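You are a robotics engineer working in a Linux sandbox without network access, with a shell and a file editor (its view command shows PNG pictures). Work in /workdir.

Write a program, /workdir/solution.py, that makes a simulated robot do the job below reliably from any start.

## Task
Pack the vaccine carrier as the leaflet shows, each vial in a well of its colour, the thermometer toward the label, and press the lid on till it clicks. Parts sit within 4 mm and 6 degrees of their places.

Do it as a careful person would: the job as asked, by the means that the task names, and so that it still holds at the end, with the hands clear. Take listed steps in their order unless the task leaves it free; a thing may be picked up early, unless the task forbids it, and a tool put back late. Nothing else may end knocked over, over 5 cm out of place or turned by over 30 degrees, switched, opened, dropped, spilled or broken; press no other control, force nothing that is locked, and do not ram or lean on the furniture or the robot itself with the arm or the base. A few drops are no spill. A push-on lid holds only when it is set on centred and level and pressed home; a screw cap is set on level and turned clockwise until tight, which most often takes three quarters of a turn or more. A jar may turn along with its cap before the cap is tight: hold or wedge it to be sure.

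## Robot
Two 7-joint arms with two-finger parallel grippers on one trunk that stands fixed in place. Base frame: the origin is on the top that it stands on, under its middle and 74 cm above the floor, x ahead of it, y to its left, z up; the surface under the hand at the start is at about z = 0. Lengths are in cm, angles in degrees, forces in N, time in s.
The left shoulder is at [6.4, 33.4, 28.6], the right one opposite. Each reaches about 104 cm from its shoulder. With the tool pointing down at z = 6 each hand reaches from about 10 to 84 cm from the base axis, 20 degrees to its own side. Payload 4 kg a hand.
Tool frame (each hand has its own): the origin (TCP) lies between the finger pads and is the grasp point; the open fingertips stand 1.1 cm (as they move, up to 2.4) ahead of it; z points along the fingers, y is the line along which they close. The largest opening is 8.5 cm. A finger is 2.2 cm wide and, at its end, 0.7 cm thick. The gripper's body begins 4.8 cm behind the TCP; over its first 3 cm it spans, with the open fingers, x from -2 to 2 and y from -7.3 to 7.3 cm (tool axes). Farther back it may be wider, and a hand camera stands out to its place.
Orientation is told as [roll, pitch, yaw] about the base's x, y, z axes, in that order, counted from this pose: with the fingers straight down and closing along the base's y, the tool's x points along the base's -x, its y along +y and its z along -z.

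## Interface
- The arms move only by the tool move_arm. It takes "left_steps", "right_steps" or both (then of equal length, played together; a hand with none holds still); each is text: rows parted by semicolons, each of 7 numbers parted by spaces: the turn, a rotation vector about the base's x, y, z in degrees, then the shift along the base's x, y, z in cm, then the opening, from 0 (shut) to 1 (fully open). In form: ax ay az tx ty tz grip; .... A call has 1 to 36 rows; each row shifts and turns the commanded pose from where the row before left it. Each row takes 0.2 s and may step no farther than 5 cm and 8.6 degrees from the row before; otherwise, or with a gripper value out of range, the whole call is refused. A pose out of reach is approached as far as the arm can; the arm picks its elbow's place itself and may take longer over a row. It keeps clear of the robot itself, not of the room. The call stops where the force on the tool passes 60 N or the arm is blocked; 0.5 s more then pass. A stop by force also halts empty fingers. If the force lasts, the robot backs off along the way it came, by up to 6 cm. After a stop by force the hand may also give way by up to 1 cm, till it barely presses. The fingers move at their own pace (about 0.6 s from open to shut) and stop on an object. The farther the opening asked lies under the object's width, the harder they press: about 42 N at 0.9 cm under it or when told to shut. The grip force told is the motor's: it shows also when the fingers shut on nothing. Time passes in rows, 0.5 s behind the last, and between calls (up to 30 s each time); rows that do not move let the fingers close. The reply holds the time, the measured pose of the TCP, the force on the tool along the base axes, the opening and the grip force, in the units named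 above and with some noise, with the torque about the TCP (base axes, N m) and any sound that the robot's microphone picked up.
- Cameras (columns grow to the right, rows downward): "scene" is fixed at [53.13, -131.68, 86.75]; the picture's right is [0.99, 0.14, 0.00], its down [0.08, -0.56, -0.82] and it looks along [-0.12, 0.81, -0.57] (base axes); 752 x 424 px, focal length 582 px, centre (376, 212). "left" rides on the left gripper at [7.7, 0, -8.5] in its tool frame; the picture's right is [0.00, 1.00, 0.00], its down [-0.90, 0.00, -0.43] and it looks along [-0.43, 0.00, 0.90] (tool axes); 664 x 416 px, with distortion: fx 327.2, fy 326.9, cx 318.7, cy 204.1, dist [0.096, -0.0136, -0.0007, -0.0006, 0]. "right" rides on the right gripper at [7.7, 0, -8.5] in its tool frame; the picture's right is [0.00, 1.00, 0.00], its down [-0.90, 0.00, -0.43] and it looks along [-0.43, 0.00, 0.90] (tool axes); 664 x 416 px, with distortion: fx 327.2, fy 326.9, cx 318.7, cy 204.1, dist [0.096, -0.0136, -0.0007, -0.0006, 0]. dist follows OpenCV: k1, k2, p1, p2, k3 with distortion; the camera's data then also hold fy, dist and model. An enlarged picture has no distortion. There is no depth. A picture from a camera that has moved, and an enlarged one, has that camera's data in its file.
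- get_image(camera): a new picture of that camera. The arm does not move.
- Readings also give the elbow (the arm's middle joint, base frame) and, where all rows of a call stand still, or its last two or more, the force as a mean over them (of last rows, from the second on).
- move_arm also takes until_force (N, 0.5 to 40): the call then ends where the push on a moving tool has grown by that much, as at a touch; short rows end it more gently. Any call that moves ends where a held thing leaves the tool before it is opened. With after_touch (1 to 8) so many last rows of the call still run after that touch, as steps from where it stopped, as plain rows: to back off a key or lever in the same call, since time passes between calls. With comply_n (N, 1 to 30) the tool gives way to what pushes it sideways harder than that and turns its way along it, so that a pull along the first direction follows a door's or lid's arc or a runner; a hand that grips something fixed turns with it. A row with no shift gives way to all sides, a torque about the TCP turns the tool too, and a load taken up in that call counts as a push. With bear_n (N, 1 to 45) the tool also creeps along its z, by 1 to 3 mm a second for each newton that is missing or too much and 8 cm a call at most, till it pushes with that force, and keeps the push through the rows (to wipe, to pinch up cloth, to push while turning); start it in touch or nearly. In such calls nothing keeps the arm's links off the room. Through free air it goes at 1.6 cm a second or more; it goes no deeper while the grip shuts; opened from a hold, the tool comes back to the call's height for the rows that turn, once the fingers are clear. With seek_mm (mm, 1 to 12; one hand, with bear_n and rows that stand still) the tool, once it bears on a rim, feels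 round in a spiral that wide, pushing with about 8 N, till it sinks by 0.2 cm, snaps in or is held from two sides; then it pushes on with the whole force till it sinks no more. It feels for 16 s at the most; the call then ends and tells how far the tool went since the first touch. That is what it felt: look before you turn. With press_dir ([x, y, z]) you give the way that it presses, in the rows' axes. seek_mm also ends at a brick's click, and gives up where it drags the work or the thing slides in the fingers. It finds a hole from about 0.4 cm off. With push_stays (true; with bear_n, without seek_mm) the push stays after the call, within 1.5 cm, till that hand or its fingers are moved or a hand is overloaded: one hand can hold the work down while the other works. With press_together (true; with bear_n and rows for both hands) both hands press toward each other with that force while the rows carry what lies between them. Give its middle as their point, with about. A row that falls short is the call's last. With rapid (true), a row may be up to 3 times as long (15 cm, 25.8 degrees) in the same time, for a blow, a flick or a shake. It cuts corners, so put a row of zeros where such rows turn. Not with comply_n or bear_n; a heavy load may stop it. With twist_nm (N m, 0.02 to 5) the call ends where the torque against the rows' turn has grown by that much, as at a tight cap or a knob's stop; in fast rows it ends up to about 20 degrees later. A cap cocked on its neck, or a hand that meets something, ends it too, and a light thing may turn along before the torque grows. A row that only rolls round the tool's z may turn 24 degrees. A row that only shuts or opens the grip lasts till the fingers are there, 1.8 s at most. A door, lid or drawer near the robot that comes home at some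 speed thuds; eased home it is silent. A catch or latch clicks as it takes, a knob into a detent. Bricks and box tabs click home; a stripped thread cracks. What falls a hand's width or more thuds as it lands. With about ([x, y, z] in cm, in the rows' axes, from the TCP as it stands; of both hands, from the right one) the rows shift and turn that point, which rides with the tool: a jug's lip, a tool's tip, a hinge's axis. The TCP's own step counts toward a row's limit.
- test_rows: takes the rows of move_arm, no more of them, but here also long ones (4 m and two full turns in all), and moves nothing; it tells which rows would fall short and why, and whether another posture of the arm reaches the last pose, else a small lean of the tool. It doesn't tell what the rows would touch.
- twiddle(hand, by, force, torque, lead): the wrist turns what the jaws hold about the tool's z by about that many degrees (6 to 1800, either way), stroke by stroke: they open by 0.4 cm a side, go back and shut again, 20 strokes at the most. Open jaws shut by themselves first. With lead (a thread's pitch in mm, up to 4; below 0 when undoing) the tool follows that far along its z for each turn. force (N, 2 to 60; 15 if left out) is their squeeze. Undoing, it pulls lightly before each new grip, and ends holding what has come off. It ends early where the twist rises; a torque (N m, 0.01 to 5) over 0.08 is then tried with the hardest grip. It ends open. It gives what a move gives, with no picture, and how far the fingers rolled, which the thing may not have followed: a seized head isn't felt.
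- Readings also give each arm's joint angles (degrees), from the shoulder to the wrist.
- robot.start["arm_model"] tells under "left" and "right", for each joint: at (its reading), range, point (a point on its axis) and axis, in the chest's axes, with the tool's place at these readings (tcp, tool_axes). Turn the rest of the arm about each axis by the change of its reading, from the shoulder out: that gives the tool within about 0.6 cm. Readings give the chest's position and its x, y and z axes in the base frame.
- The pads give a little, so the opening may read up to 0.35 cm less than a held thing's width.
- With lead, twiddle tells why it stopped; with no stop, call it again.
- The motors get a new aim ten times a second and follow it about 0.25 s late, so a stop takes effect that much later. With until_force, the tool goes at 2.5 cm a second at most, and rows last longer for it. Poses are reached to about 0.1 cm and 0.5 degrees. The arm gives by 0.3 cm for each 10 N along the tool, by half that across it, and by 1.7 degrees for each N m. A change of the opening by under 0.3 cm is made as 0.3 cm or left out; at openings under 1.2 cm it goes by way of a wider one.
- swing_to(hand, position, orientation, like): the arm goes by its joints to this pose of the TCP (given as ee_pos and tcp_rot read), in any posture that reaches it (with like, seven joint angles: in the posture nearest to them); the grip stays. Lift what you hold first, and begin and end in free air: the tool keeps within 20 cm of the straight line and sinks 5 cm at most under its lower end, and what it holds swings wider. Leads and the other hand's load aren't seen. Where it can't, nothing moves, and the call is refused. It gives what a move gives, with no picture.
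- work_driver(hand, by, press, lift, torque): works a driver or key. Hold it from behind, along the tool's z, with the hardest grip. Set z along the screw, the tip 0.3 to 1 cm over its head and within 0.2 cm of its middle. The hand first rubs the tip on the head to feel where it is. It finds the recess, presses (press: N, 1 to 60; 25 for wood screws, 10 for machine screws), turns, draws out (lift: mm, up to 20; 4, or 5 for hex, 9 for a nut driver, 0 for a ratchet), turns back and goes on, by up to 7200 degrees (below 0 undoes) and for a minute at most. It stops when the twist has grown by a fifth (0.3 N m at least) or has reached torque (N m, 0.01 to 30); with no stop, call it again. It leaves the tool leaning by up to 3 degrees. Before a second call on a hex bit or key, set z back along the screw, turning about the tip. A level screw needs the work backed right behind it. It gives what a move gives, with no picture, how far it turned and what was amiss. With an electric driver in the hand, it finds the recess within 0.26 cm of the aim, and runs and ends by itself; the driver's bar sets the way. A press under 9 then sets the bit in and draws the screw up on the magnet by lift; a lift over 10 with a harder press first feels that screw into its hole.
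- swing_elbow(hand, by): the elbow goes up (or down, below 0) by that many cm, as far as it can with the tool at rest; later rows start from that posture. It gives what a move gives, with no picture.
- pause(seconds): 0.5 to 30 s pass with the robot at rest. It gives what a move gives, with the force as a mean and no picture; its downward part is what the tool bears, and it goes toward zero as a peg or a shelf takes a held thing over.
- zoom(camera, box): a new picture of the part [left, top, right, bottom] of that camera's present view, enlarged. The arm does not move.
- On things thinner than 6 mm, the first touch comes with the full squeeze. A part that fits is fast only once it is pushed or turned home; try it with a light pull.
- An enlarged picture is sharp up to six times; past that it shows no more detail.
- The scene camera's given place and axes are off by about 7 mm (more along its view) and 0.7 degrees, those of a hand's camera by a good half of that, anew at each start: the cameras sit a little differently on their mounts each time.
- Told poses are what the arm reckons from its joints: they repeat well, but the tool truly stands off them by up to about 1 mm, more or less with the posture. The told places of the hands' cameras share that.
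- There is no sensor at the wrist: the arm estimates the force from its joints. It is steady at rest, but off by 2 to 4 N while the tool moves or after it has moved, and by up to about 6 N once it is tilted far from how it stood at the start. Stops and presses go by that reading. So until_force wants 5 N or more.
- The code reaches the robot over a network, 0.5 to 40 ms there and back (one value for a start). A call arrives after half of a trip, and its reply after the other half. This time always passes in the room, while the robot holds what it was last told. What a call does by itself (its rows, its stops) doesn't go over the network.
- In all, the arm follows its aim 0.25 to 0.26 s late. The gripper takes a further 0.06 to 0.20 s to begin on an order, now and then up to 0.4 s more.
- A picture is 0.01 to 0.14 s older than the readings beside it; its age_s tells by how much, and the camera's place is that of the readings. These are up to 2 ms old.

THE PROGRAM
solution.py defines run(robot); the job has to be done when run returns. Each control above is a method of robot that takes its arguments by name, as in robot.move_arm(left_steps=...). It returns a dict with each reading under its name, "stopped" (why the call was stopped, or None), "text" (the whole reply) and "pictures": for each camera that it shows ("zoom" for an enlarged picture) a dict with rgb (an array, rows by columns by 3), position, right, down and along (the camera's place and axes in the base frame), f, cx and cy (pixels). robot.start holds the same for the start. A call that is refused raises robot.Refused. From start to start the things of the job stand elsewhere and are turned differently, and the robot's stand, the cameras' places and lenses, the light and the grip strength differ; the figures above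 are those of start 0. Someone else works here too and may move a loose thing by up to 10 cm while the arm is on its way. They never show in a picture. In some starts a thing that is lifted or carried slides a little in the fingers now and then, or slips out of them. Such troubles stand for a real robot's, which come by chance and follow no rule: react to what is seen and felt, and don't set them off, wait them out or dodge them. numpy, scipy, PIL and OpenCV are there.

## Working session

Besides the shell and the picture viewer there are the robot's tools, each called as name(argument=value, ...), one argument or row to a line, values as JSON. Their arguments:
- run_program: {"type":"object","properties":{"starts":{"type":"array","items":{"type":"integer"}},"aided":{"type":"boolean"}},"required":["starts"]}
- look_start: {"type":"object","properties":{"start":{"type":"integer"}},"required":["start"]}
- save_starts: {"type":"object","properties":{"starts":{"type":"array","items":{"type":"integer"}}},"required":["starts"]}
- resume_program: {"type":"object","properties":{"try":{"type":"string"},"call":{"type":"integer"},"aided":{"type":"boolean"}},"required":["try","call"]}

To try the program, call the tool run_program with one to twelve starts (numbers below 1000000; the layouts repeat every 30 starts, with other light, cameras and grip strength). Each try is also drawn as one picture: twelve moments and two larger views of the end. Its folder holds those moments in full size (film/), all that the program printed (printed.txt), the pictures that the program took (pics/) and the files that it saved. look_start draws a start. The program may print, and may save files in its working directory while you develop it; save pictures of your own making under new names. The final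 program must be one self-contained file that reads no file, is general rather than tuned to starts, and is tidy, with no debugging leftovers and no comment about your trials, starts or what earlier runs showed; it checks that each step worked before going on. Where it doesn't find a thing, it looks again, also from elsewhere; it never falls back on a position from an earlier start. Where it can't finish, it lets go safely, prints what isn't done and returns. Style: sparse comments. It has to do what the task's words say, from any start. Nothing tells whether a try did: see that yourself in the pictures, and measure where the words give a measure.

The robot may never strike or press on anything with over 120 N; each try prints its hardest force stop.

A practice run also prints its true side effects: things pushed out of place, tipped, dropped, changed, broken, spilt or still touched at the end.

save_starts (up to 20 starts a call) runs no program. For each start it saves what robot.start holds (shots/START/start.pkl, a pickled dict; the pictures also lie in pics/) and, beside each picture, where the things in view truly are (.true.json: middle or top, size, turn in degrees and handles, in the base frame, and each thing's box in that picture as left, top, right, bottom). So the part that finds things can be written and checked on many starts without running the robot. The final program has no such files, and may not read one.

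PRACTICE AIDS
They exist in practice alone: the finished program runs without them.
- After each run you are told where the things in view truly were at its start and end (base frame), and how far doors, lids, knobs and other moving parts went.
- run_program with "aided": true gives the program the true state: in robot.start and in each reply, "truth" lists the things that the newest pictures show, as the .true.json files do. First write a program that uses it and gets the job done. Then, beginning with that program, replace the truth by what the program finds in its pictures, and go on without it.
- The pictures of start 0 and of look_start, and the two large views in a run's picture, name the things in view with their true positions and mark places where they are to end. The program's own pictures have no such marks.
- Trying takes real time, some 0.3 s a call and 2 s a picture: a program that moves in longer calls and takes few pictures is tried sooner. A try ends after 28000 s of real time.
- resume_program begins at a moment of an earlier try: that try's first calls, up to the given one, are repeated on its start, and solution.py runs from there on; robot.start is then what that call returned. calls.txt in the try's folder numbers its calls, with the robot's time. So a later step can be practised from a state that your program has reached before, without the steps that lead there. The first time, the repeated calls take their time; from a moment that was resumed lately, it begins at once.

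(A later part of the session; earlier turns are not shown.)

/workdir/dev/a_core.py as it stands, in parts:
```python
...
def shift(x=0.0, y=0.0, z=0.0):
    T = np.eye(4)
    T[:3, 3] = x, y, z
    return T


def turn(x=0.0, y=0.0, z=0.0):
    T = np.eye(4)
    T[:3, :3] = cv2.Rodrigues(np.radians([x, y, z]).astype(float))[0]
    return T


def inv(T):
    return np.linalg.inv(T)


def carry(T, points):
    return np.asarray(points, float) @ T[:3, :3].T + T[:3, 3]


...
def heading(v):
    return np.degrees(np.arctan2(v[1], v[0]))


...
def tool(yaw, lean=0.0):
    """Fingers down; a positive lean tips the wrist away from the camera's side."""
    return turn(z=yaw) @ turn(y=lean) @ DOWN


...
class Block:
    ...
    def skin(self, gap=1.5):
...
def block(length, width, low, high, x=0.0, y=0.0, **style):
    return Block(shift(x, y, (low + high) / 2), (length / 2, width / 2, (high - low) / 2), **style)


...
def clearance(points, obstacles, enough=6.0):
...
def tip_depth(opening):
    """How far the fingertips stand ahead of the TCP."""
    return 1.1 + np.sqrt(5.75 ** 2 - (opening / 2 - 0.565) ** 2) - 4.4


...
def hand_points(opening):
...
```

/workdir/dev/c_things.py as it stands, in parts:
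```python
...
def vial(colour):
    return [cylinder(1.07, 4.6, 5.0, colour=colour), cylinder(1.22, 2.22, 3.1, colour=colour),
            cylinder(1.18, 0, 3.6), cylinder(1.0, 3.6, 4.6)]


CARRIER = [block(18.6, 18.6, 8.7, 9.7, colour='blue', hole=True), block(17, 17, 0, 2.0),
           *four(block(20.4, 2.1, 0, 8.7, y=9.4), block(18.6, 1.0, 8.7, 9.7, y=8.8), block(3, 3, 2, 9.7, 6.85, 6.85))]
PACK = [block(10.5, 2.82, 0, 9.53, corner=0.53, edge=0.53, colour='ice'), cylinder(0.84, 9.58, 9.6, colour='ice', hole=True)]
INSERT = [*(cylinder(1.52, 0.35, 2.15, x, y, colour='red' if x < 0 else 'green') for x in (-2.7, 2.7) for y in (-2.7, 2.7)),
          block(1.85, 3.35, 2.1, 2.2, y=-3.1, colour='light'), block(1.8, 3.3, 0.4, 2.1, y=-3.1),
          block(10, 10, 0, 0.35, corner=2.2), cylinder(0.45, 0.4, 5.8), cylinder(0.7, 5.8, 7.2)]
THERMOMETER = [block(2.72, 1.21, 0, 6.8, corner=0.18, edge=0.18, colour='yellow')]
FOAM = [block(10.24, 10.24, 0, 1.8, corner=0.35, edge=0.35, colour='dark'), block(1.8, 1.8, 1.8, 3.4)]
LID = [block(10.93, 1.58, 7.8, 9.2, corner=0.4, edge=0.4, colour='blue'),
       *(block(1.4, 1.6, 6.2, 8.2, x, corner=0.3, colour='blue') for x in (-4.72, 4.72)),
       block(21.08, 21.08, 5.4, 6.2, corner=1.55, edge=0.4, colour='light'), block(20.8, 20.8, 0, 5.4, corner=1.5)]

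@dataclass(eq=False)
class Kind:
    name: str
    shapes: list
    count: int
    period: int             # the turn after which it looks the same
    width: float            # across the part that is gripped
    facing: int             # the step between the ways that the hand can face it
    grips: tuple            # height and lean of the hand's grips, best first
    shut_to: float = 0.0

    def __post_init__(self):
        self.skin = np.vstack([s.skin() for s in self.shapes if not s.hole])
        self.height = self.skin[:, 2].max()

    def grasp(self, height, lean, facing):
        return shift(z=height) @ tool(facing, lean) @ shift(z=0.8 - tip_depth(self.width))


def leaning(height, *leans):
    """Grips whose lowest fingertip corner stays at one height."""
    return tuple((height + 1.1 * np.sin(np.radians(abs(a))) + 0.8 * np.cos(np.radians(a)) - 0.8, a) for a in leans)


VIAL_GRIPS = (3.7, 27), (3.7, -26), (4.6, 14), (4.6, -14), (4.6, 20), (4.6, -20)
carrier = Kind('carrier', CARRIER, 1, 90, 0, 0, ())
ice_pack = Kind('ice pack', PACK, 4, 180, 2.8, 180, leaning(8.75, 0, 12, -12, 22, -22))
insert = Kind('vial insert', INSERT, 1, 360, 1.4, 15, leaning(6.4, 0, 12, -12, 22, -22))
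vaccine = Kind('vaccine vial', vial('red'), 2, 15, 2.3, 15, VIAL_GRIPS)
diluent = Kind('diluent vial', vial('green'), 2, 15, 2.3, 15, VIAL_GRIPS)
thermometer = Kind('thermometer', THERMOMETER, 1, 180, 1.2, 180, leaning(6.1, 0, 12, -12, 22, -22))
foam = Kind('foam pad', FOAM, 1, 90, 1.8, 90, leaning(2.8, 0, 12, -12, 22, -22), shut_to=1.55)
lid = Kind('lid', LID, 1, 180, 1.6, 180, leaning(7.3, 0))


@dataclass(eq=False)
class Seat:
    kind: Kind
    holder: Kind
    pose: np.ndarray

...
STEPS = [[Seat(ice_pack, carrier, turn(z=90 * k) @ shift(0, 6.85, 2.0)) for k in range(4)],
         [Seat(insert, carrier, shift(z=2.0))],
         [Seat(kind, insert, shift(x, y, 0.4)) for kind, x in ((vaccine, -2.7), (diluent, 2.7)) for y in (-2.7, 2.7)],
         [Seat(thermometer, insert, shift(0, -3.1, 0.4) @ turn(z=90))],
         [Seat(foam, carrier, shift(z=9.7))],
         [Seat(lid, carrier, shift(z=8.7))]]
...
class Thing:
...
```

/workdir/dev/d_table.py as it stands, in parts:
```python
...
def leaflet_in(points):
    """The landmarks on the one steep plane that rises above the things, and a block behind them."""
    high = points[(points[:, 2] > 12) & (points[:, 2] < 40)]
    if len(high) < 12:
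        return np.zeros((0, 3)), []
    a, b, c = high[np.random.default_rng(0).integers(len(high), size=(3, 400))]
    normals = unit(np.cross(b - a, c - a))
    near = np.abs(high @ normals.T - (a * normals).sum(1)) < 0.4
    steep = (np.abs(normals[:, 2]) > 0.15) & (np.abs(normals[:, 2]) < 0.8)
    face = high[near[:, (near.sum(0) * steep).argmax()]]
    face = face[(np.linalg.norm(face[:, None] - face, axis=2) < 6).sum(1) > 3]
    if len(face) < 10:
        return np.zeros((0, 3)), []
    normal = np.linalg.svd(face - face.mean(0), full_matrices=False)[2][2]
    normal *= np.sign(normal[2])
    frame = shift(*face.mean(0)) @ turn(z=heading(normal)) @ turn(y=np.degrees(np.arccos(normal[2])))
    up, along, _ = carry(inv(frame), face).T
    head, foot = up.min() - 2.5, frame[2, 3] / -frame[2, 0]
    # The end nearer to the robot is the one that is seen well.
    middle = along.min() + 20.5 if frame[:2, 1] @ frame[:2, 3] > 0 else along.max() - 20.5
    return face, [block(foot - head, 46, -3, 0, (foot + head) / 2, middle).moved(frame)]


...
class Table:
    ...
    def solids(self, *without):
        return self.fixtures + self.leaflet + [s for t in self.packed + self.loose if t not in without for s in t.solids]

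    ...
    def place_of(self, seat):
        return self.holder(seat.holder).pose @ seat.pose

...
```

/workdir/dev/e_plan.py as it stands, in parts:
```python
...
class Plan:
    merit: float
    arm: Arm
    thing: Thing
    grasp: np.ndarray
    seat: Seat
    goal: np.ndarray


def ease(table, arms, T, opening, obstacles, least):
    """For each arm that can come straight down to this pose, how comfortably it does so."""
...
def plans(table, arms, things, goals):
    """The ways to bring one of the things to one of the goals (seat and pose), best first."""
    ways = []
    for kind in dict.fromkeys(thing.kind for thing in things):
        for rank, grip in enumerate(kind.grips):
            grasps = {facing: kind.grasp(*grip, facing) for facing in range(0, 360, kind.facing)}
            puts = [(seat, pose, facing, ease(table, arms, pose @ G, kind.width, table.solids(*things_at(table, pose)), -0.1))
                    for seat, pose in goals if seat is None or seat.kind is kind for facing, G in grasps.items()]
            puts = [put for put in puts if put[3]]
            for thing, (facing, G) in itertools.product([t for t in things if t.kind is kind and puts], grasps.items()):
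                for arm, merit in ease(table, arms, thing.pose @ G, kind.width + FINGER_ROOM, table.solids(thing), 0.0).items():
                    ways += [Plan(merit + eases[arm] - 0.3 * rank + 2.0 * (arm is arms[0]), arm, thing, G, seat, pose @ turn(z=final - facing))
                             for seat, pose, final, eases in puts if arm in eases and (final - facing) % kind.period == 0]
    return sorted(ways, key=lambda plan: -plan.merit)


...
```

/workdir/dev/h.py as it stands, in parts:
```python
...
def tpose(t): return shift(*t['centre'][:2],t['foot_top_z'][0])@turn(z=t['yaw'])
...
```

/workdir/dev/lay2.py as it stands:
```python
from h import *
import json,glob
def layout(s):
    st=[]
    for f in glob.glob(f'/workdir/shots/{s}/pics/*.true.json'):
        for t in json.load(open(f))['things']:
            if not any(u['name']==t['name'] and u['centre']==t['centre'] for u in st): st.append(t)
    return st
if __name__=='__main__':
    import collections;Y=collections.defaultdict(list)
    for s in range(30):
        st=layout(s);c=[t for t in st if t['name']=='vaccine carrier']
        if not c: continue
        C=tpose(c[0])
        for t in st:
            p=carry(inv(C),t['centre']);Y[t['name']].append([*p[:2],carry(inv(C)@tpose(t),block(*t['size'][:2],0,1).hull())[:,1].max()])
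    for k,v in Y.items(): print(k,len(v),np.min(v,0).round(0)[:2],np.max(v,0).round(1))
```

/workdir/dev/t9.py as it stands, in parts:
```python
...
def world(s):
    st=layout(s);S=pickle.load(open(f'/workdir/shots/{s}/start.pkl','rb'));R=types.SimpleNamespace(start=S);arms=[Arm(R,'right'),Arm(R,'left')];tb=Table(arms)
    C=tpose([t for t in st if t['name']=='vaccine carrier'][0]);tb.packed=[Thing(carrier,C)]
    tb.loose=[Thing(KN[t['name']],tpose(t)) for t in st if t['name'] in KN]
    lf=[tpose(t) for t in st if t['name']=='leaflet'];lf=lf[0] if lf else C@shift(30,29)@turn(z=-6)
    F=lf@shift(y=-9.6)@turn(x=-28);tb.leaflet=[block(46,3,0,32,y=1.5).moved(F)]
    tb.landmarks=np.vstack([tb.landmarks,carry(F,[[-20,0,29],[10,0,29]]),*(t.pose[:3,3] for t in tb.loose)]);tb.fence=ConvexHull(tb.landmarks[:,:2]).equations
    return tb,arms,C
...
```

```bash
cd /workdir/dev && cat f_job.py z_dev.py build.py t9.py h.py
```

```text
# ---------------------------------------------------------------- the job

REST_BEARING = {'left': -55, 'right': -10}
SWEEPS = {'right': ((25, 10), (-15, 12), (-15, 34), (10, 42), (35, 36), (65, 26), (65, 5)),
          'left': ((-55, 10), (-75, 25), (-45, 30), (-30, 5))}
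NUDGES = ((0, 0), (0, 0), (0.12, 0), (-0.12, 0), (0, 0.12), (0, -0.12))


class Job:
    def __init__(self, robot):
        self.arm, self.idle = Arm(robot, 'right'), Arm(robot, 'left')
        self.table = Table([self.arm, self.idle])
        self.open_seats = [list(step) for step in STEPS]
        self.held, self.in_hand, self.taken_from = None, None, None

    def must(self, stopped):
        if stopped:
            raise Setback(f'the {self.arm.side} arm was stopped: {stopped}')

    def travel(self, T):
        arm = self.arm
        points = hand_points(arm.opening)
        if self.held:
            points = np.vstack([points, carry(self.in_hand, self.held.kind.skin)])
        self.must(arm.follow(way(self.table, arm, arm.pose, T, points, self.table.solids())))

    def rise(self, height=CRUISE):
        if self.arm.pose[2, 3] < height - 0.5:
            self.must(self.arm.line(at_height(self.arm.pose, height), step=3.0))

    def get_ready(self):
        for arm in (self.arm, self.idle):
            home = arm.polar(REST_BEARING[arm.side], 34, 42, 100 if arm.sign * arm.joints[6] < 0 else 260)
            arm.line(at_height(arm.pose, 42))
            arm.line(shift(*(home[:3, 3] - arm.pose[:3, 3])) @ arm.pose)
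            self.must(arm.swing(home))
        self.arm, self.idle = self.idle, self.arm
        self.change_arms(wake=False)

    def change_arms(self, wake=True):
        """Folds the working arm up out of the way and takes the other one."""
        self.rise()
        self.travel(self.arm.polar(REST_BEARING[self.arm.side], 36, 36))
        self.must(self.arm.swing(self.arm.polar(REST_BEARING[self.arm.side], 18, 63, 180, 80)))
        self.arm, self.idle = self.idle, self.arm
        if wake:
            self.must(self.arm.swing(self.arm.polar(REST_BEARING[self.arm.side], 36, 36)))
            if not self.arm.calibrated:
                self.study_carrier([])

    def views_from(self, poses):
        self.arm.opening = FULL_OPENING
        views = []
        for T in poses:
            self.travel(T)
            views.append(self.arm.look())
        return views

    def views_of(self, point, distance, bearings, lean):
        poses = [vantage(self.table, self.arm, point, distance, bearing, lean) for bearing in bearings]
        return self.views_from(sorted((T for T in poses if T is not None), key=lambda T: self.arm.posture(T)[4]))

    def sweep(self, turned=0):
        return self.views_from([self.arm.polar(bearing + turned, 28, 40, 180, outward - abs(turned) / 2)
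                                for bearing, outward in SWEEPS[self.arm.side]])

    def study_carrier(self, views):
        """Looks at the carrier from all sides, which also calibrates the hand's camera."""
        table, arm = self.table, self.arm
        pose = table.holder(carrier).pose
        top, away = carry(pose, [0, 0, 9]), heading(pose[:3, 3] - arm.shoulder)
        views = views + self.views_of(top, 44, heading(pose[:3, 0]) + np.arange(0, 360, 90), -10)
        views += self.views_of(top, 27, (away + 90, away - 90), 10)
        shapes = [s.moved(inv(pose)) for thing in table.packed for s in thing.solids]
        best = calibrate(arm, shapes, pose, views, table.solids(*table.packed))
        log('calibrated', arm.side, best.pose[:3, 3], best.support, arm.mount[:3, 3], rotvec(arm.mount))  #D
        if best.support < 0.4:
            raise Setback('the carrier is not where it seemed to be')
        arm.calibrated = True
        table.move_carrier(best.pose)
        return views

    def find_carrier(self, views):
        table = self.table
        places = likely_places(CARRIER, views, *WORKSPACE, range(0, 90, 6), 3)
        if not places:
            raise Setback('the carrier is not to be seen')
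        pose = max((fit(CARRIER, T, views, STANDING, reaches=(2.0, *REACHES)) for T in places), key=lambda f: f.agreed.sum()).pose
        if table.packed:
            old = table.holder(carrier).pose
            table.move_carrier(min((pose @ turn(z=a) for a in range(0, 360, 90)), key=lambda T: apart(T, old)[1]))
            return self.study_carrier(views)
        table.packed = [Thing(carrier, pose)]
        try:
            views = self.study_carrier(views)
            sides = [table.holder(carrier).pose @ turn(z=a) for a in range(0, 360, 90)]
            reds = [redness(side, views, table.solids()) for side in sides]
            log('label', np.array(reds))  #D
            if max(reds) < 0.06:
                raise Setback("the carrier's label is not to be seen")
        except Setback:
            table.packed = []
            raise
        table.move_carrier(sides[np.argmax(reds)])
        return views

    def survey(self):
        """Finds the carrier and everything that is still to be packed."""
        table = self.table
        self.rise()
        if self.arm.side == 'left':
            self.change_arms()
        table.loose, views = [], self.sweep()
        if not (table.packed and table.track_carrier(views)):
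            views = self.find_carrier(views)
        if table.take_stock(views):
            views += self.sweep(turned=-15)
            if table.take_stock(views):
                self.change_arms()
                table.take_stock(views + self.sweep())
        log('stock', [(t.kind.name, *t.pose[:3, 3].round(1).tolist()) for t in table.loose], len(table.leaflet))  #D

    def choose(self, seats):
        table = self.table
        things = [t for t in table.loose if t.kind in {seat.kind for seat in seats}]
        if not things:
            raise Setback(f'no {seats[0].kind.name} is to be seen')
        ways = plans(table, [self.arm, self.idle], things, [(seat, table.place_of(seat)) for seat in seats])
        for plan in ways[:40]:
            if plan.arm is not self.arm:
                self.change_arms()
            pick, put = plan.thing.pose @ plan.grasp, plan.goal @ plan.grasp
            over_pick, over_put = at_height(pick, CRUISE), at_height(put, CRUISE)
            there, back = self.arm.route(self.arm.pose, over_pick), self.arm.route(over_pick, over_put)
            self.arm.opening = plan.thing.kind.width + FINGER_ROOM
            if self.arm.reaches([*there[2::4], over_pick, pick, over_pick, *back[2::4], over_put, put]):
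                log('== plan', plan.thing.kind.name, plan.thing.pose[:3, 3], self.arm.side, plan.merit, ways.index(plan), 'lean', tilt_of(plan.grasp @ DOWN), 'h', plan.grasp[2, 3], 'slack', self.arm.slack(pick), self.arm.slack(put))  #D
                return plan
        raise Setback(f'the {things[0].kind.name} cannot be reached')

    def sight(self, thing):
        """Checks that the thing and its neighbours still stand where they stood, and refines its pose."""
        table, view = self.table, self.arm.look()
        for other in table.loose:
            if spread(other.pose, thing.pose) < 25:
                best = other.fit([view], table.solids(other), reaches=REACHES[1:])
                gap, angle = apart(best.pose, other.pose)
                log('   sight', other.kind.name, gap, angle, best.support, best.seen) if other is thing or best.support < .4 else 0  #D
                if other is thing and (best.support < 0.4 or gap > 1.2 or angle > 10):
                    raise Setback(f'the {other.kind.name} has been moved')
                if best.seen[0] > 20 and best.support < 0.15:
                    raise Setback(f'the {other.kind.name} has been moved')
                if other is thing:
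                    thing.pose = best.pose

    def pick(self, plan):
        arm, table, thing, kind = self.arm, self.table, plan.thing, plan.thing.kind
        arm.opening = kind.width + FINGER_ROOM
        self.travel(at_height(thing.pose @ plan.grasp, CRUISE))
        self.sight(thing)
        above = shift(z=kind.height - plan.grasp[2, 3] + 4.5)
        self.must(arm.line(above @ thing.pose @ plan.grasp, until_force=10))
        self.sight(thing)
        self.must(arm.settle(above @ thing.pose @ plan.grasp))
        self.must(arm.line(thing.pose @ plan.grasp, step=0.5, until_force=8))
        self.must(arm.settle(thing.pose @ plan.grasp, gap=0.08))
        self.must(arm.set_fingers(kind.shut_to))
        log('   grip', arm.width, arm.squeeze)  #D
        if abs(arm.width - kind.width) > 0.45:
            raise Setback(f'the fingers did not close on the {kind.name}')
        shapes = self.gripped_shapes(kind, inv(plan.grasp))
        best = fit(shapes, thing.pose, [arm.look()], (0.5, 0.5, 0, 0, 0, 5 * (kind.period > 15)), table.solids(thing), reaches=REACHES[1:])
        log('   gripped', (inv(thing.pose @ plan.grasp) @ best.pose @ plan.grasp)[:3, 3], best.support, best.seen)  #D
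        if best.support < 0.3:
            raise Setback(f'the {kind.name} does not sit well in the fingers')
        table.loose.remove(thing)
        self.held, self.in_hand, self.taken_from = thing, inv(arm.pose) @ best.pose, best.pose
        self.rise()

    def gripped_shapes(self, kind, in_hand):
        """Foam narrows along the line on which the fingers close."""
        if kind is not foam:
            return kind.shapes
        scale = 1 + np.abs(in_hand[1, :3]) * (min(self.arm.width + 0.06, kind.width) / kind.width - 1)
        return [replace(s, half=tuple(s.half * scale)) for s in kind.shapes]

    def align(self, seat, goal_in_seat, loosely):
        """Measures the held thing and its seat in one picture, and returns the tool's pose that unites them."""
        arm, table, thing = self.arm, self.table, self.held
        view, shapes = arm.look(), self.gripped_shapes(thing.kind, self.in_hand)
        pads = arm.pose @ shift(z=tip_depth(arm.width) - 0.8)
        frame = shift(*pads[:3, 3]) @ turn(z=yaw_of(pads))
        spin = 10 if thing.kind is insert else 0.3 * (thing.kind.period > 15)
        doubt = (0.4, 0.2, 1.0, 0.5, 4, spin) if loosely else (0.08, 0.3 if thing.kind is foam else 0.08, 1.0, 0.2, 0.7, spin)
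        best = fit(shapes, arm.pose @ self.in_hand, [view], doubt, table.solids(), frame, REACHES[1:])
        if best.support < 0.55:
            wider = fit(shapes, arm.pose @ self.in_hand, [view], (0.6, 0.3, 1.5, 2, 10, 2 * spin), table.solids(), frame)
            best = wider if wider.support > best.support + 0.1 else best
        d = inv(frame) @ best.pose @ inv(arm.pose @ self.in_hand) @ frame; log('   in hand', d[:3, 3], rotvec(d), best.support, best.seen, 'w', arm.width)  #D
        if best.support < 0.3:
            raise Setback(f'the {thing.kind.name} has shifted in the fingers')
        self.in_hand = inv(arm.pose) @ best.pose
        if thing.kind is not lid and not table.track_carrier([view], placed(shapes, best.pose)):
            raise Setback('the carrier has been moved')
        if seat.holder is insert:
            holder = table.holder(insert)
            wells = holder.fit([view], table.solids(holder) + placed(shapes, best.pose), (0.1, 0.1, 0, 0, 0, 1), reaches=REACHES[3:])
            log('   wells', (inv(holder.pose) @ wells.pose)[:2, 3], rotvec(inv(holder.pose) @ wells.pose)[2], wells.support, wells.seen)  #D
            holder.pose = wells.pose
        return table.place_of(seat) @ goal_in_seat @ inv(self.in_hand)

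    def lower(self, goal, beyond):
        """Feels its way down to the goal and returns how far above it the hand came to rest."""
        arm = self.arm
        for force in (6, 9):
            start = at_height(goal, arm.pose[2, 3])
            near = at_height(goal, min(start[2, 3], goal[2, 3] + 2.6))
            arm.follow(straight(start, near, 0.4) + straight(near, shift(z=-beyond) @ goal, 0.18), until_force=force)
            short = arm.pose[2, 3] - goal[2, 3]
            log('   lower', force, short, (arm.pose[:2, 3] - goal[:2, 3]), arm.force, 'w', arm.width)  #D
            self.check_grip()
            if short < 0.7:
                break
        return short

    def check_grip(self):
        kind = self.held.kind
        if self.arm.width < kind.width - 0.6:
            self.held = None
            raise Setback(f'the {kind.name} slipped out of the fingers')

    def put(self, plan):
        arm, table, thing, seat = self.arm, self.table, self.held, plan.seat
        goal_in_seat = inv(table.place_of(seat)) @ plan.goal
        goal_in_seat = turn(z=15 * round(heading(goal_in_seat[:3, 0]) / 15))
        goal = table.place_of(seat) @ goal_in_seat @ inv(self.in_hand)
        self.travel(at_height(goal, CRUISE))
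        lift = shift(z=(14.2 if thing.kind is lid else 12.8) - table.place_of(seat)[2, 3])
        for attempt, nudge in enumerate(NUDGES):
            self.check_grip()
            self.must(arm.line(lift @ goal, step=2.0) or arm.settle(lift @ goal, gap=0.1))
            goal = shift(*(table.place_of(seat)[:3, :2] @ nudge)) @ self.align(seat, goal_in_seat, attempt > 0)
            self.must(arm.settle(lift @ goal, gap=0.025, angle=0.15))
            if self.lower(goal, 0.15 if thing.kind is foam else 0.8) < 0.7:
                break
        else:
            raise Setback(f'the {thing.kind.name} does not go into its place')
        if thing.kind is lid:
            self.press_lid()
        thing.pose = table.place_of(seat) @ goal_in_seat
        self.let_go()
        self.inspect(thing, seat)

    def press_lid(self):
        arm = self.arm
        arm.heard = ''
        for force in (32, 40):
            arm.line(shift(z=-2.2) @ arm.pose, step=0.1, until_force=force)
            log('   press', force, arm.pose[:3, 3], arm.force, 'snap' in arm.heard)  #D
            if 'heard: snap' in arm.heard:
                return
        raise Setback('the lid did not click')

    def let_go(self):
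        arm = self.arm
        arm.set_fingers(self.held.kind.width + (1.4 if self.held.kind in (foam, lid) else 0.6))
        self.held = None
        self.must(arm.line(arm.pose @ shift(z=-5), step=1.0))
        self.rise()

    def inspect(self, thing, seat):
        arm, table = self.arm, self.table
        arm.set_fingers(FULL_OPENING)
        view = arm.look()
        if thing.kind is not lid:
            table.track_carrier([view], thing.solids)
        best = thing.fit([view], table.solids(), (1, 1, 0, 0, 0, 10), reaches=REACHES[1:])
        off = inv(table.place_of(seat)) @ best.pose
        gap, angle = np.linalg.norm(off[:2, 3]), abs(wrap(heading(off[:3, 0]), thing.kind.period)) * (thing.kind.period > 15)
        log('   inspect', off[:2, 3], angle, best.support, best.seen)  #D
        if best.support < 0.35:
            raise Setback(f'the {thing.kind.name} is not to be seen in its place')
        thing.pose = best.pose
        table.packed.append(thing)

    def recover(self):
        arm = self.arm
        if self.held:
            self.rise()
            goal = self.taken_from @ inv(self.in_hand)
            self.travel(at_height(goal, CRUISE))
            self.lower(goal, 1.5)
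            self.let_go()
        elif arm.opening < 1.6:
            arm.set_fingers(arm.width + FINGER_ROOM)

    def work(self):
        self.get_ready()
        setbacks, surveyed = 0, False
        for seats in self.open_seats:
            while seats:
                try:
                    if not surveyed:
                        self.recover()
                        self.survey()
                        surveyed = True
                    plan = self.choose(seats)
                    self.pick(plan)
                    self.put(plan)
                    seats.remove(plan.seat)
                    setbacks = 0
                except Setback as setback:
                    print(setback)
                    log('SETBACK', setback); self.arm.look()  #D
                    setbacks, surveyed = setbacks + 1, False
                    if setbacks > 2:
                        raise Trouble(setback)


def run(robot):
    job = Job(robot)
    try:
        job.work()
        print('The carrier is packed and its lid has clicked shut.')
    except (Trouble, Setback, robot.Refused) as trouble:
        print(f'Stopped, because {trouble}. Not packed:', ', '.join(seat.kind.name for seats in job.open_seats for seat in seats))


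import pickle, time, traceback, sys
LOG = []
TRUTH = {}
def log(*a):
    with open('log.txt', 'a') as f:
        print(*[np.round(x, 2).tolist() if isinstance(x, np.ndarray) else round(float(x), 2) if isinstance(x, float) else x for x in a], file=f)
def _look(self):
    reply = self.robot.get_image(camera=self.side)
    pic = dict(reply['pictures'][self.side]); pic['rgb'] = None
    tag = sys._getframe(1).f_code.co_name
    LOG.append(dict(tag=tag, cam=self.side, pic=pic, png=cv2.imencode('.png', reply['pictures'][self.side]['rgb'])[1], truth=reply.get('truth'), pose=self.pose.copy(), width=self.width, lens=self.lens, mount=self.mount.copy(), table=self.table_colour))
    log('  #%d' % (len(LOG) - 1), tag, 'cpu', time.process_time())
    v = View(reply['pictures'][self.side], self); v.truth = reply.get('truth'); v.entry = LOG[-1]
    return v
Arm.look = _look
_run = run
def run(robot):
    try: _run(robot)
    except Exception:
        log(traceback.format_exc()); raise
    finally: pickle.dump(LOG, open('log.pkl', 'wb'))
import sys,re
final='--final' in sys.argv
names=[a for a in sys.argv[1:] if not a.startswith('-')] or ['d_table','e_plan','f_job']
parts=['a_core','b_vision','c_things']+names+([] if final else ['z_dev'])
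s=''.join(open(f'/workdir/dev/{p}.py').read() for p in parts)
if final: s=''.join(l for l in s.splitlines(True) if not l.rstrip().endswith('#D'))
compile(s,'solution','exec')
open('/workdir/solution.py','w').write(s);print(len(s.splitlines()),'lines')
from lay2 import *
import sys,time
KN={'ice pack':ice_pack,'vial insert':insert,'vaccine vial':vaccine,'diluent vial':diluent,'thermometer':thermometer,'foam pad':foam,'carrier lid':lid}
def world(s):
    st=layout(s);S=pickle.load(open(f'/workdir/shots/{s}/start.pkl','rb'));R=types.SimpleNamespace(start=S);arms=[Arm(R,'right'),Arm(R,'left')];tb=Table(arms)
    C=tpose([t for t in st if t['name']=='vaccine carrier'][0]);tb.packed=[Thing(carrier,C)]
    tb.loose=[Thing(KN[t['name']],tpose(t)) for t in st if t['name'] in KN]
    lf=[tpose(t) for t in st if t['name']=='leaflet'];lf=lf[0] if lf else C@shift(30,29)@turn(z=-6)
    F=lf@shift(y=-9.6)@turn(x=-28);tb.leaflet=[block(46,3,0,32,y=1.5).moved(F)]
    tb.landmarks=np.vstack([tb.landmarks,carry(F,[[-20,0,29],[10,0,29]]),*(t.pose[:3,3] for t in tb.loose)]);tb.fence=ConvexHull(tb.landmarks[:,:2]).equations
    return tb,arms,C
if __name__=='__main__':
  for s in (map(int,sys.argv[1:]) if sys.argv[1:] else range(30)):
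    tb,arms,C=world(s);out=[];t0=time.time();wall=99;at={a:a.polar(-55 if a.side=='left' else -10,36,36) for a in arms}
    for step in STEPS:
        seats=list(step)
        while seats:
            things=[t for t in tb.loose if t.kind in {x.kind for x in seats}]
            if not things: break
            W=plans(tb,arms,things,[(x,tb.place_of(x)) for x in seats])
            if not W: out.append(f'NONE {things[0].kind.name} {things[0].pose[:2,3]}');break
            p=W[0];k=p.thing.kind;a=p.arm;arms.sort(key=lambda x:x is not a);P,Q=p.thing.pose@p.grasp,p.goal@p.grasp
            room=clearance(carry(P,hand_points(k.width+1.6)),tb.solids(p.thing));sl=min(a.slack(P),a.slack(Q));lean=round(tilt_of(p.grasp@DOWN))
            pts=hand_points(k.width+1.6);w1=way(tb,a,at[a],at_height(P,24),pts,tb.solids());tb.loose.remove(p.thing)
            pts2=np.vstack([pts,carry(inv(p.grasp),k.skin)]);w2=way(tb,a,at_height(P,24),at_height(Q,24),pts2,tb.solids());at[a]=at_height(Q,24)
            tr=min([clearance(carry(T,pts),tb.solids()) for T in w1]+[clearance(carry(T,pts2),tb.solids()) for T in w2]);ws=min(a.slack(T) for T in w1+w2)
            wall=min(wall,44-max([carry(inv(C)@T,pts)[:,1].max() for T in w1]+[carry(inv(C)@T,pts2)[:,1].max() for T in w2]))
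            if a.side=='left' or room<1 or sl<6 or tr<1.5 or ws<0 or (k.period==15 and lean<25): out.append(f"{k.name[:4]}:{a.side[0]} l{lean} r{room:.1f} s{sl:.0f} t{tr:.1f} w{ws:.0f}")
            seats.remove(p.seat);p.thing.pose=p.goal;tb.packed.append(p.thing)
    print(s,f'{time.time()-t0:.0f}s wall {wall:.1f} |',' | '.join(out),flush=True)
import os,pickle,types
log=lambda *a:None
for f in('a_core','b_vision','c_things','d_table','e_plan'): exec(compile(open(f'/workdir/dev/{f}.py').read(),f,'exec'))
from mont import mont
def load(run): return pickle.load(open(f'/workdir/runs/{run}/log.pkl','rb'))
def tpose(t): return shift(*t['centre'][:2],t['foot_top_z'][0])@turn(z=t['yaw'])
class FakeArm:
    def __init__(s,table): s.mount=np.eye(4);s.calibrated=True;s.table_colour=table
    def view(s,e):
        if 'pose' not in e:
            r=e['read'];T=shift(*r[e['cam']+'_ee_pos']);T[:3,:3]=Rotation.from_euler('xyz',r[e['cam']+'_tcp_rot'],degrees=True).as_matrix();e['pose']=T@DOWN;e['width']=r[e['cam']+'_grip_width']
        s.lens=e.get('lens',getattr(s,'lens',inv(e['pose'])@camera_pose(e['pic'])))
        if 'png' in e: e['pic']['rgb']=cv2.imdecode(e['png'],1)
        s.pose=e['pose'];s.width=e['width'];v=View(e['pic'],s);v.e=e;return v
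def fake(L,cam='right'):
    a=FakeArm(np.median([np.median(e['pic']['rgb'][:240].reshape(-1,3),0) for e in L if e['cam']==cam and e['tag'] in('survey','carrier')],0).astype(np.float32));return a
def draw(v,shapes,solids=(),zoom=1,reach=.1,crop=None):
    im=v.raw[...,::-1].copy();m=v.clear<.5;im[m]=im[m]//2+np.array([60,0,60],np.uint8)
    im=cv2.resize(im,None,fx=zoom,fy=zoom,interpolation=cv2.INTER_CUBIC)
    E=v.edges(shapes,solids,reach)
    if len(E):
        uv=(v.project(E[:,:3])+.5)*zoom
        for p,ok,g in zip(uv,agreeing(E),E[:,6]): cv2.circle(im,(int(p[0]),int(p[1])),1,(0,255,0) if ok else (0,0,255) if np.isnan(g) else (0,255,255),-1)
        if crop:
            c=((uv.min(0)+uv.max(0))/2).astype(int);h=int(max((uv.max(0)-uv.min(0)).max()/2+10,crop/2))
            im=cv2.resize(cv2.getRectSubPix(im,(2*h,2*h),(float(c[0]),float(c[1]))),(crop,crop),interpolation=cv2.INTER_AREA)
    elif crop: im=cv2.resize(im,(crop,crop))
    return im
SH={'ice pack':PACK,'vial insert':INSERT,'vaccine vial':vial('red'),'diluent vial':vial('green'),'thermometer':THERMOMETER,'foam pad':FOAM,'carrier lid':LID,'vaccine carrier':CARRIER}
```

```bash
cd /workdir/dev && cat lay2.py t8.py t5.py; cat > t11.py <<'E'
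from t9 import *
for s in (8,19,24,5,9,22):
    tb,arms,C=world(s);st=layout(s)
    lf=[t for t in st if t['name']=='leaflet']
    F=tb.leaflet[0].pose
    print(s,[ (t['centre'],t['size'],t['yaw']) for t in lf][:1])
    for t in tb.loose:
        q=inv(F)@t.pose
        L=tpose(lf[0]) if lf else C@shift(30,29)@turn(z=-6)
        q=inv(L)@t.pose
        if abs(q[0,3])<33 and q[1,3]>-25: print('   ',t.kind.name,q[:3,3].round(1),round(heading(q[:3,0])))
E
python3 t11.py
```

```text
from h import *
import json,glob
def layout(s):
    st=[]
    for f in glob.glob(f'/workdir/shots/{s}/pics/*.true.json'):
        for t in json.load(open(f))['things']:
            if not any(u['name']==t['name'] and u['centre']==t['centre'] for u in st): st.append(t)
    return st
if __name__=='__main__':
    import collections;Y=collections.defaultdict(list)
    for s in range(30):
        st=layout(s);c=[t for t in st if t['name']=='vaccine carrier']
        if not c: continue
        C=tpose(c[0])
        for t in st:
            p=carry(inv(C),t['centre']);Y[t['name']].append([*p[:2],carry(inv(C)@tpose(t),block(*t['size'][:2],0,1).hull())[:,1].max()])
    for k,v in Y.items(): print(k,len(v),np.min(v,0).round(0)[:2],np.max(v,0).round(1))
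from t5 import *
for run in sorted(glob.glob('../runs/015_*')):
    V,T,C=prep(run.split('/')[-1]);S=pickle.load(open(f"/workdir/shots/{run.split('start')[-1]}/start.pkl",'rb'));R=types.SimpleNamespace(start=S)
    tb=Table([Arm(R,'right'),Arm(R,'left')]);tb.packed=[Thing(carrier,C)];t0=time.time()
    reds=[redness(C@turn(z=a),V,tb.solids()) for a in range(0,360,90)]
    miss=tb.take_stock(V);lf=tpose([t for t in T if t['name']=='leaflet'][0])
    err=[min(apart(tpose(t),x.pose)[0] for t in T if x.kind.name in t['name'] and 'rack' not in t['name']) for x in tb.loose]
    H=carry(inv(lf),tb.leaflet[0].hull())
    print(run[-7:],np.round(reds,2),[k.name for k in miss],np.round(err,1),'leaflet',H.min(0).round(),H.max(0).round(),round(time.time()-t0))
from t4 import *
def prep(run):
    L=load(run);a=FakeArm(None);a.calibrated=False;T=truths(L)
    V=[a.view(e) for e in L[:7]];a.calibrated=True;V+=[a.view(e) for e in L[7:]]
    C=likely_places(CARRIER,V[:7],(35,-15,0),55,range(0,90,6),1)[0];C=calibrate(a,CARRIER,C,V,[]).pose
    return V,T,C
if __name__=='__main__':
    V,T,C=prep('015_start18')
    ims=[v.raw[...,::-1] for v in V[:8]]
    V,T,C=prep('015_start3');t=[t for t in T if 'foam' in t['name']][0]
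    ims+=[V[0].raw[...,::-1],V[1].raw[...,::-1]]+[cv2.cvtColor((np.clip(V[k].paint['dark']/2.25,0,1)*255).astype(np.uint8),8) for k in(0,1)]
    mont(ims,4,'m1.png',.55)
8 []
    ice pack [-25.8  -2.7   0. ] 117
    ice pack [ -6.  -19.8   0.4] 99
    ice pack [ 21.1 -22.    0. ] 44
    vaccine vial [-23.2 -12.5   0. ] -106
    diluent vial [-32.1 -15.9   0. ] 119
19 [([78.6, -16.1, 13.3], [42.0, 19.3, 26.5], -52.0)]
    ice pack [-13.2 -21.9   0.4] 102
    ice pack [-27.2  -2.5   0. ] 70
    ice pack [ 18.9 -22.3   0. ] 126
24 [([72.9, -20.4, 13.3], [42.0, 19.3, 26.5], -50.0)]
    ice pack [-28.8   4.1   0. ] 89
    ice pack [ -7.6 -19.1   0.4] 96
    ice pack [ -1.6 -18.5   0.4] 96
    ice pack [ 16.1 -22.5   0. ] 100
    diluent vial [-27.  -12.6   0. ] 27
5 [([73.6, -11.6, 13.3], [42.0, 19.3, 26.5], -51.0)]
    ice pack [-11.2 -21.1   0.4] 98
    ice pack [-27.  -11.7   0. ] 109
    ice pack [  0.8 -19.4   0.4] 98
    diluent vial [-32.9 -18.7   0. ] -147
9 [([73.7, -19.8, 13.3], [42.0, 19.3, 26.5], -51.0)]
    ice pack [-29.   -6.4   0. ] -135
    ice pack [ -0.3 -19.1   0.4] 97
    ice pack [ 17.  -24.6   0. ] -98
    vaccine vial [-25.8 -13.6   0. ] -3
22 [([73.6, -11.6, 13.3], [42.0, 19.3, 26.5], -51.0)]
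    ice pack [-25.1 -11.8   0. ] -70
    ice pack [ -4.4 -20.9   0.4] 91
    ice pack [  7.8 -14.3   0. ] 2
    vaccine vial [-27.    2.4   0. ] 79
```

```bash
cd /workdir/dev && sed -i 's/H.min(0).round(),H.max(0).round()/H.min(0).round(1),H.max(0).round(1)/; s/np.round(err,1),//' t8.py && python3 t8.py; ls ../runs
```

```text
_start0 [0.   0.   0.   0.17] [] leaflet [-22.8 -10.5  -1.5] [23.2  8.7 28.5] 14
start11 [0.   0.   0.   0.19] [] leaflet [-22.3 -10.5  -1.5] [24.   9.1 28.5] 14
start12 [0.   0.   0.   0.16] [] leaflet [-22.2 -10.2  -1.5] [23.8  8.8 28.4] 14
start18 [0.   0.   0.   0.22] [] leaflet [-22.8  -9.8  -1.5] [23.2  8.9 28.4] 14
start20 [0.  0.  0.  0.2] [] leaflet [-22.9 -10.   -1.5] [23.1  8.5 28.3] 14
start22 [0.   0.   0.   0.17] [] leaflet [-22.2 -10.6  -1.5] [23.9  9.  28.4] 14
start27 [0.   0.   0.   0.17] [] leaflet [-22.1 -10.5  -1.5] [24.   9.1 28.5] 15
_start3 [0.   0.   0.   0.15] [] leaflet [-23.7 -10.4  -1.5] [22.3  8.8 28.5] 15
_start7 [0.   0.   0.   0.19] [] leaflet [-23.  -10.   -1.5] [23.1  8.9 28.6] 15
002_start1
004_start3
005_start3
006_start3
007_start3
008_start3
009_start3
010_start0
010_start1
010_start2
010_start4
010_start5
010_start6
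010_start7
010_start8
011_start4
012_start4
013_start0
013_start11
013_start12
013_start18
013_start20
013_start21
013_start22
013_start27
013_start3
013_start7
014_start20
015_start0
015_start11
015_start12
015_start18
015_start20
015_start22
015_start27
015_start3
015_start7
016_start4
```

```bash
cd /workdir/dev && python3 - <<'E'
import re
s=open('c_things.py').read()
a=s.index('@dataclass(eq=False)\nclass Kind'); b=s.index('@dataclass(eq=False)\nclass Seat')
s=s[:a]+'''@dataclass
class Grip:
    height: float
    lean: float = 0.0
    aside: float = 0.0      # from the thing's middle, along its length
    short: float = 0.0      # how far above the seat the ice packs stop a hand with this grip


@dataclass(eq=False)
class Kind:
    name: str
    shapes: list
    count: int
    period: int             # the turn after which it looks the same
    width: float            # across the part that is gripped
    facing: int             # the step between the ways that the hand can face it
    grips: list             # best first
    shut_to: float = 0.0

    def __post_init__(self):
        self.skin = np.vstack([s.skin() for s in self.shapes if not s.hole])
        self.height = self.skin[:, 2].max()

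    def grasp(self, grip, facing):
        return turn(z=facing) @ shift(grip.aside, 0, grip.height) @ tool(0, grip.lean) @ shift(z=0.8 - tip_depth(self.width))


def leaning(height, leans=(0, 12, -12, 22, -22), aside=0.0):
    """Grips whose lowest fingertip corner stays at one height."""
    return [Grip(height + 1.1 * np.sin(np.radians(abs(a))) + 0.8 * np.cos(np.radians(a)) - 0.8, a, aside) for a in leans]


PACK_GRIPS = leaning(8.75) + leaning(8.75, (0, 12, 22), 3.0) + leaning(8.75, (0, -12, -22), -3.0)
VIAL_GRIPS = [Grip(3.7, 27), Grip(3.8, -25, short=0.1), Grip(4.2, 19, short=0.85), Grip(4.2, -19, short=0.85),
              Grip(4.4, 10, short=1.0), Grip(4.4, -10, short=1.0), Grip(4.6, short=1.15)]
carrier = Kind('carrier', CARRIER, 1, 90, 0, 0, [])
ice_pack = Kind('ice pack', PACK, 4, 180, 2.8, 180, PACK_GRIPS)
insert = Kind('vial insert', INSERT, 1, 360, 1.4, 15, leaning(6.4))
vaccine = Kind('vaccine vial', vial('red'), 2, 15, 2.3, 15, VIAL_GRIPS)
diluent = Kind('diluent vial', vial('green'), 2, 15, 2.3, 15, VIAL_GRIPS)
thermometer = Kind('thermometer', THERMOMETER, 1, 180, 1.2, 180, leaning(6.1))
foam = Kind('foam pad', FOAM, 1, 90, 1.8, 90, leaning(2.8), shut_to=1.55)
lid = Kind('lid', LID, 1, 180, 1.6, 180, [Grip(7.3)])


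'''+s[b:]
open('c_things.py','w').write(s)
s=open('d_table.py').read()
s=s.replace('along.min() + 20.5','along.min() + 21.2').replace('along.max() - 20.5','along.max() - 21.2')
open('d_table.py','w').write(s)
s=open('e_plan.py').read()
s=s.replace("kind.grasp(*grip, facing)","kind.grasp(grip, facing)")
s=s.replace("ease(table, arms, pose @ G, kind.width,","ease(table, arms, shift(z=grip.short) @ pose @ G, kind.width,")
s=s.replace("2.0 * (arm is arms[0]), arm, thing, G, seat,","2.0 * (arm.side == 'right'), arm, thing, grip, G, seat,")
s=s.replace("    grasp: np.ndarray\n","    grip: Grip\n    grasp: np.ndarray\n")
open('e_plan.py','w').write(s)
s=open('t9.py').read()
s=s.replace("block(46,3,0,32,y=1.5)","block(44.6,3,0,32,y=1.5)").replace("p.goal@p.grasp","shift(z=p.grip.short)@p.goal@p.grasp").replace("(k.period==15 and lean<25)","p.grip.short>.5 or p.grip.aside").replace("l{lean} r","l{p.grip.lean} a{p.grip.aside:.0f} r")
open('t9.py','w').write(s)
E
cat > t12.py <<'E'
from t9 import *
tb,arms,C=world(0)
for x in STEPS[0]+STEPS[1]: tb.packed.append(Thing(x.kind,tb.place_of(x)))
tb.loose=[]
x=STEPS[2][0]
for g in VIAL_GRIPS:
    print(g,[ (f,round(float(clearance(carry(shift(z=g.short)@tb.place_of(x)@vaccine.grasp(g,f),hand_points(2.3)),tb.solids())),2)) for f in (30,45,60,210,225,240)])
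E
python3 t12.py
```

```text
Grip(height=3.7, lean=27, aside=0.0, short=0.0) [(30, -0.57), (45, 0.21), (60, -0.57), (210, -1.34), (225, -1.41), (240, -1.35)]
Grip(height=3.8, lean=-25, aside=0.0, short=0.1) [(30, -1.4), (45, -1.33), (60, -1.31), (210, -0.64), (225, -0.78), (240, -0.62)]
Grip(height=4.2, lean=19, aside=0.0, short=0.85) [(30, -0.35), (45, -0.06), (60, -0.35), (210, -1.15), (225, -1.19), (240, -1.19)]
Grip(height=4.2, lean=-19, aside=0.0, short=0.85) [(30, -1.15), (45, -1.19), (60, -1.19), (210, -0.35), (225, -0.06), (240, -0.35)]
Grip(height=4.4, lean=10, aside=0.0, short=1.0) [(30, -0.35), (45, -0.06), (60, -0.35), (210, -0.58), (225, -0.8), (240, -0.8)]
Grip(height=4.4, lean=-10, aside=0.0, short=1.0) [(30, -0.58), (45, -0.8), (60, -0.8), (210, -0.35), (225, -0.06), (240, -0.35)]
Grip(height=4.6, lean=0.0, aside=0.0, short=1.15) [(30, -0.29), (45, -0.18), (60, -0.29), (210, -0.29), (225, -0.18), (240, -0.29)]
```

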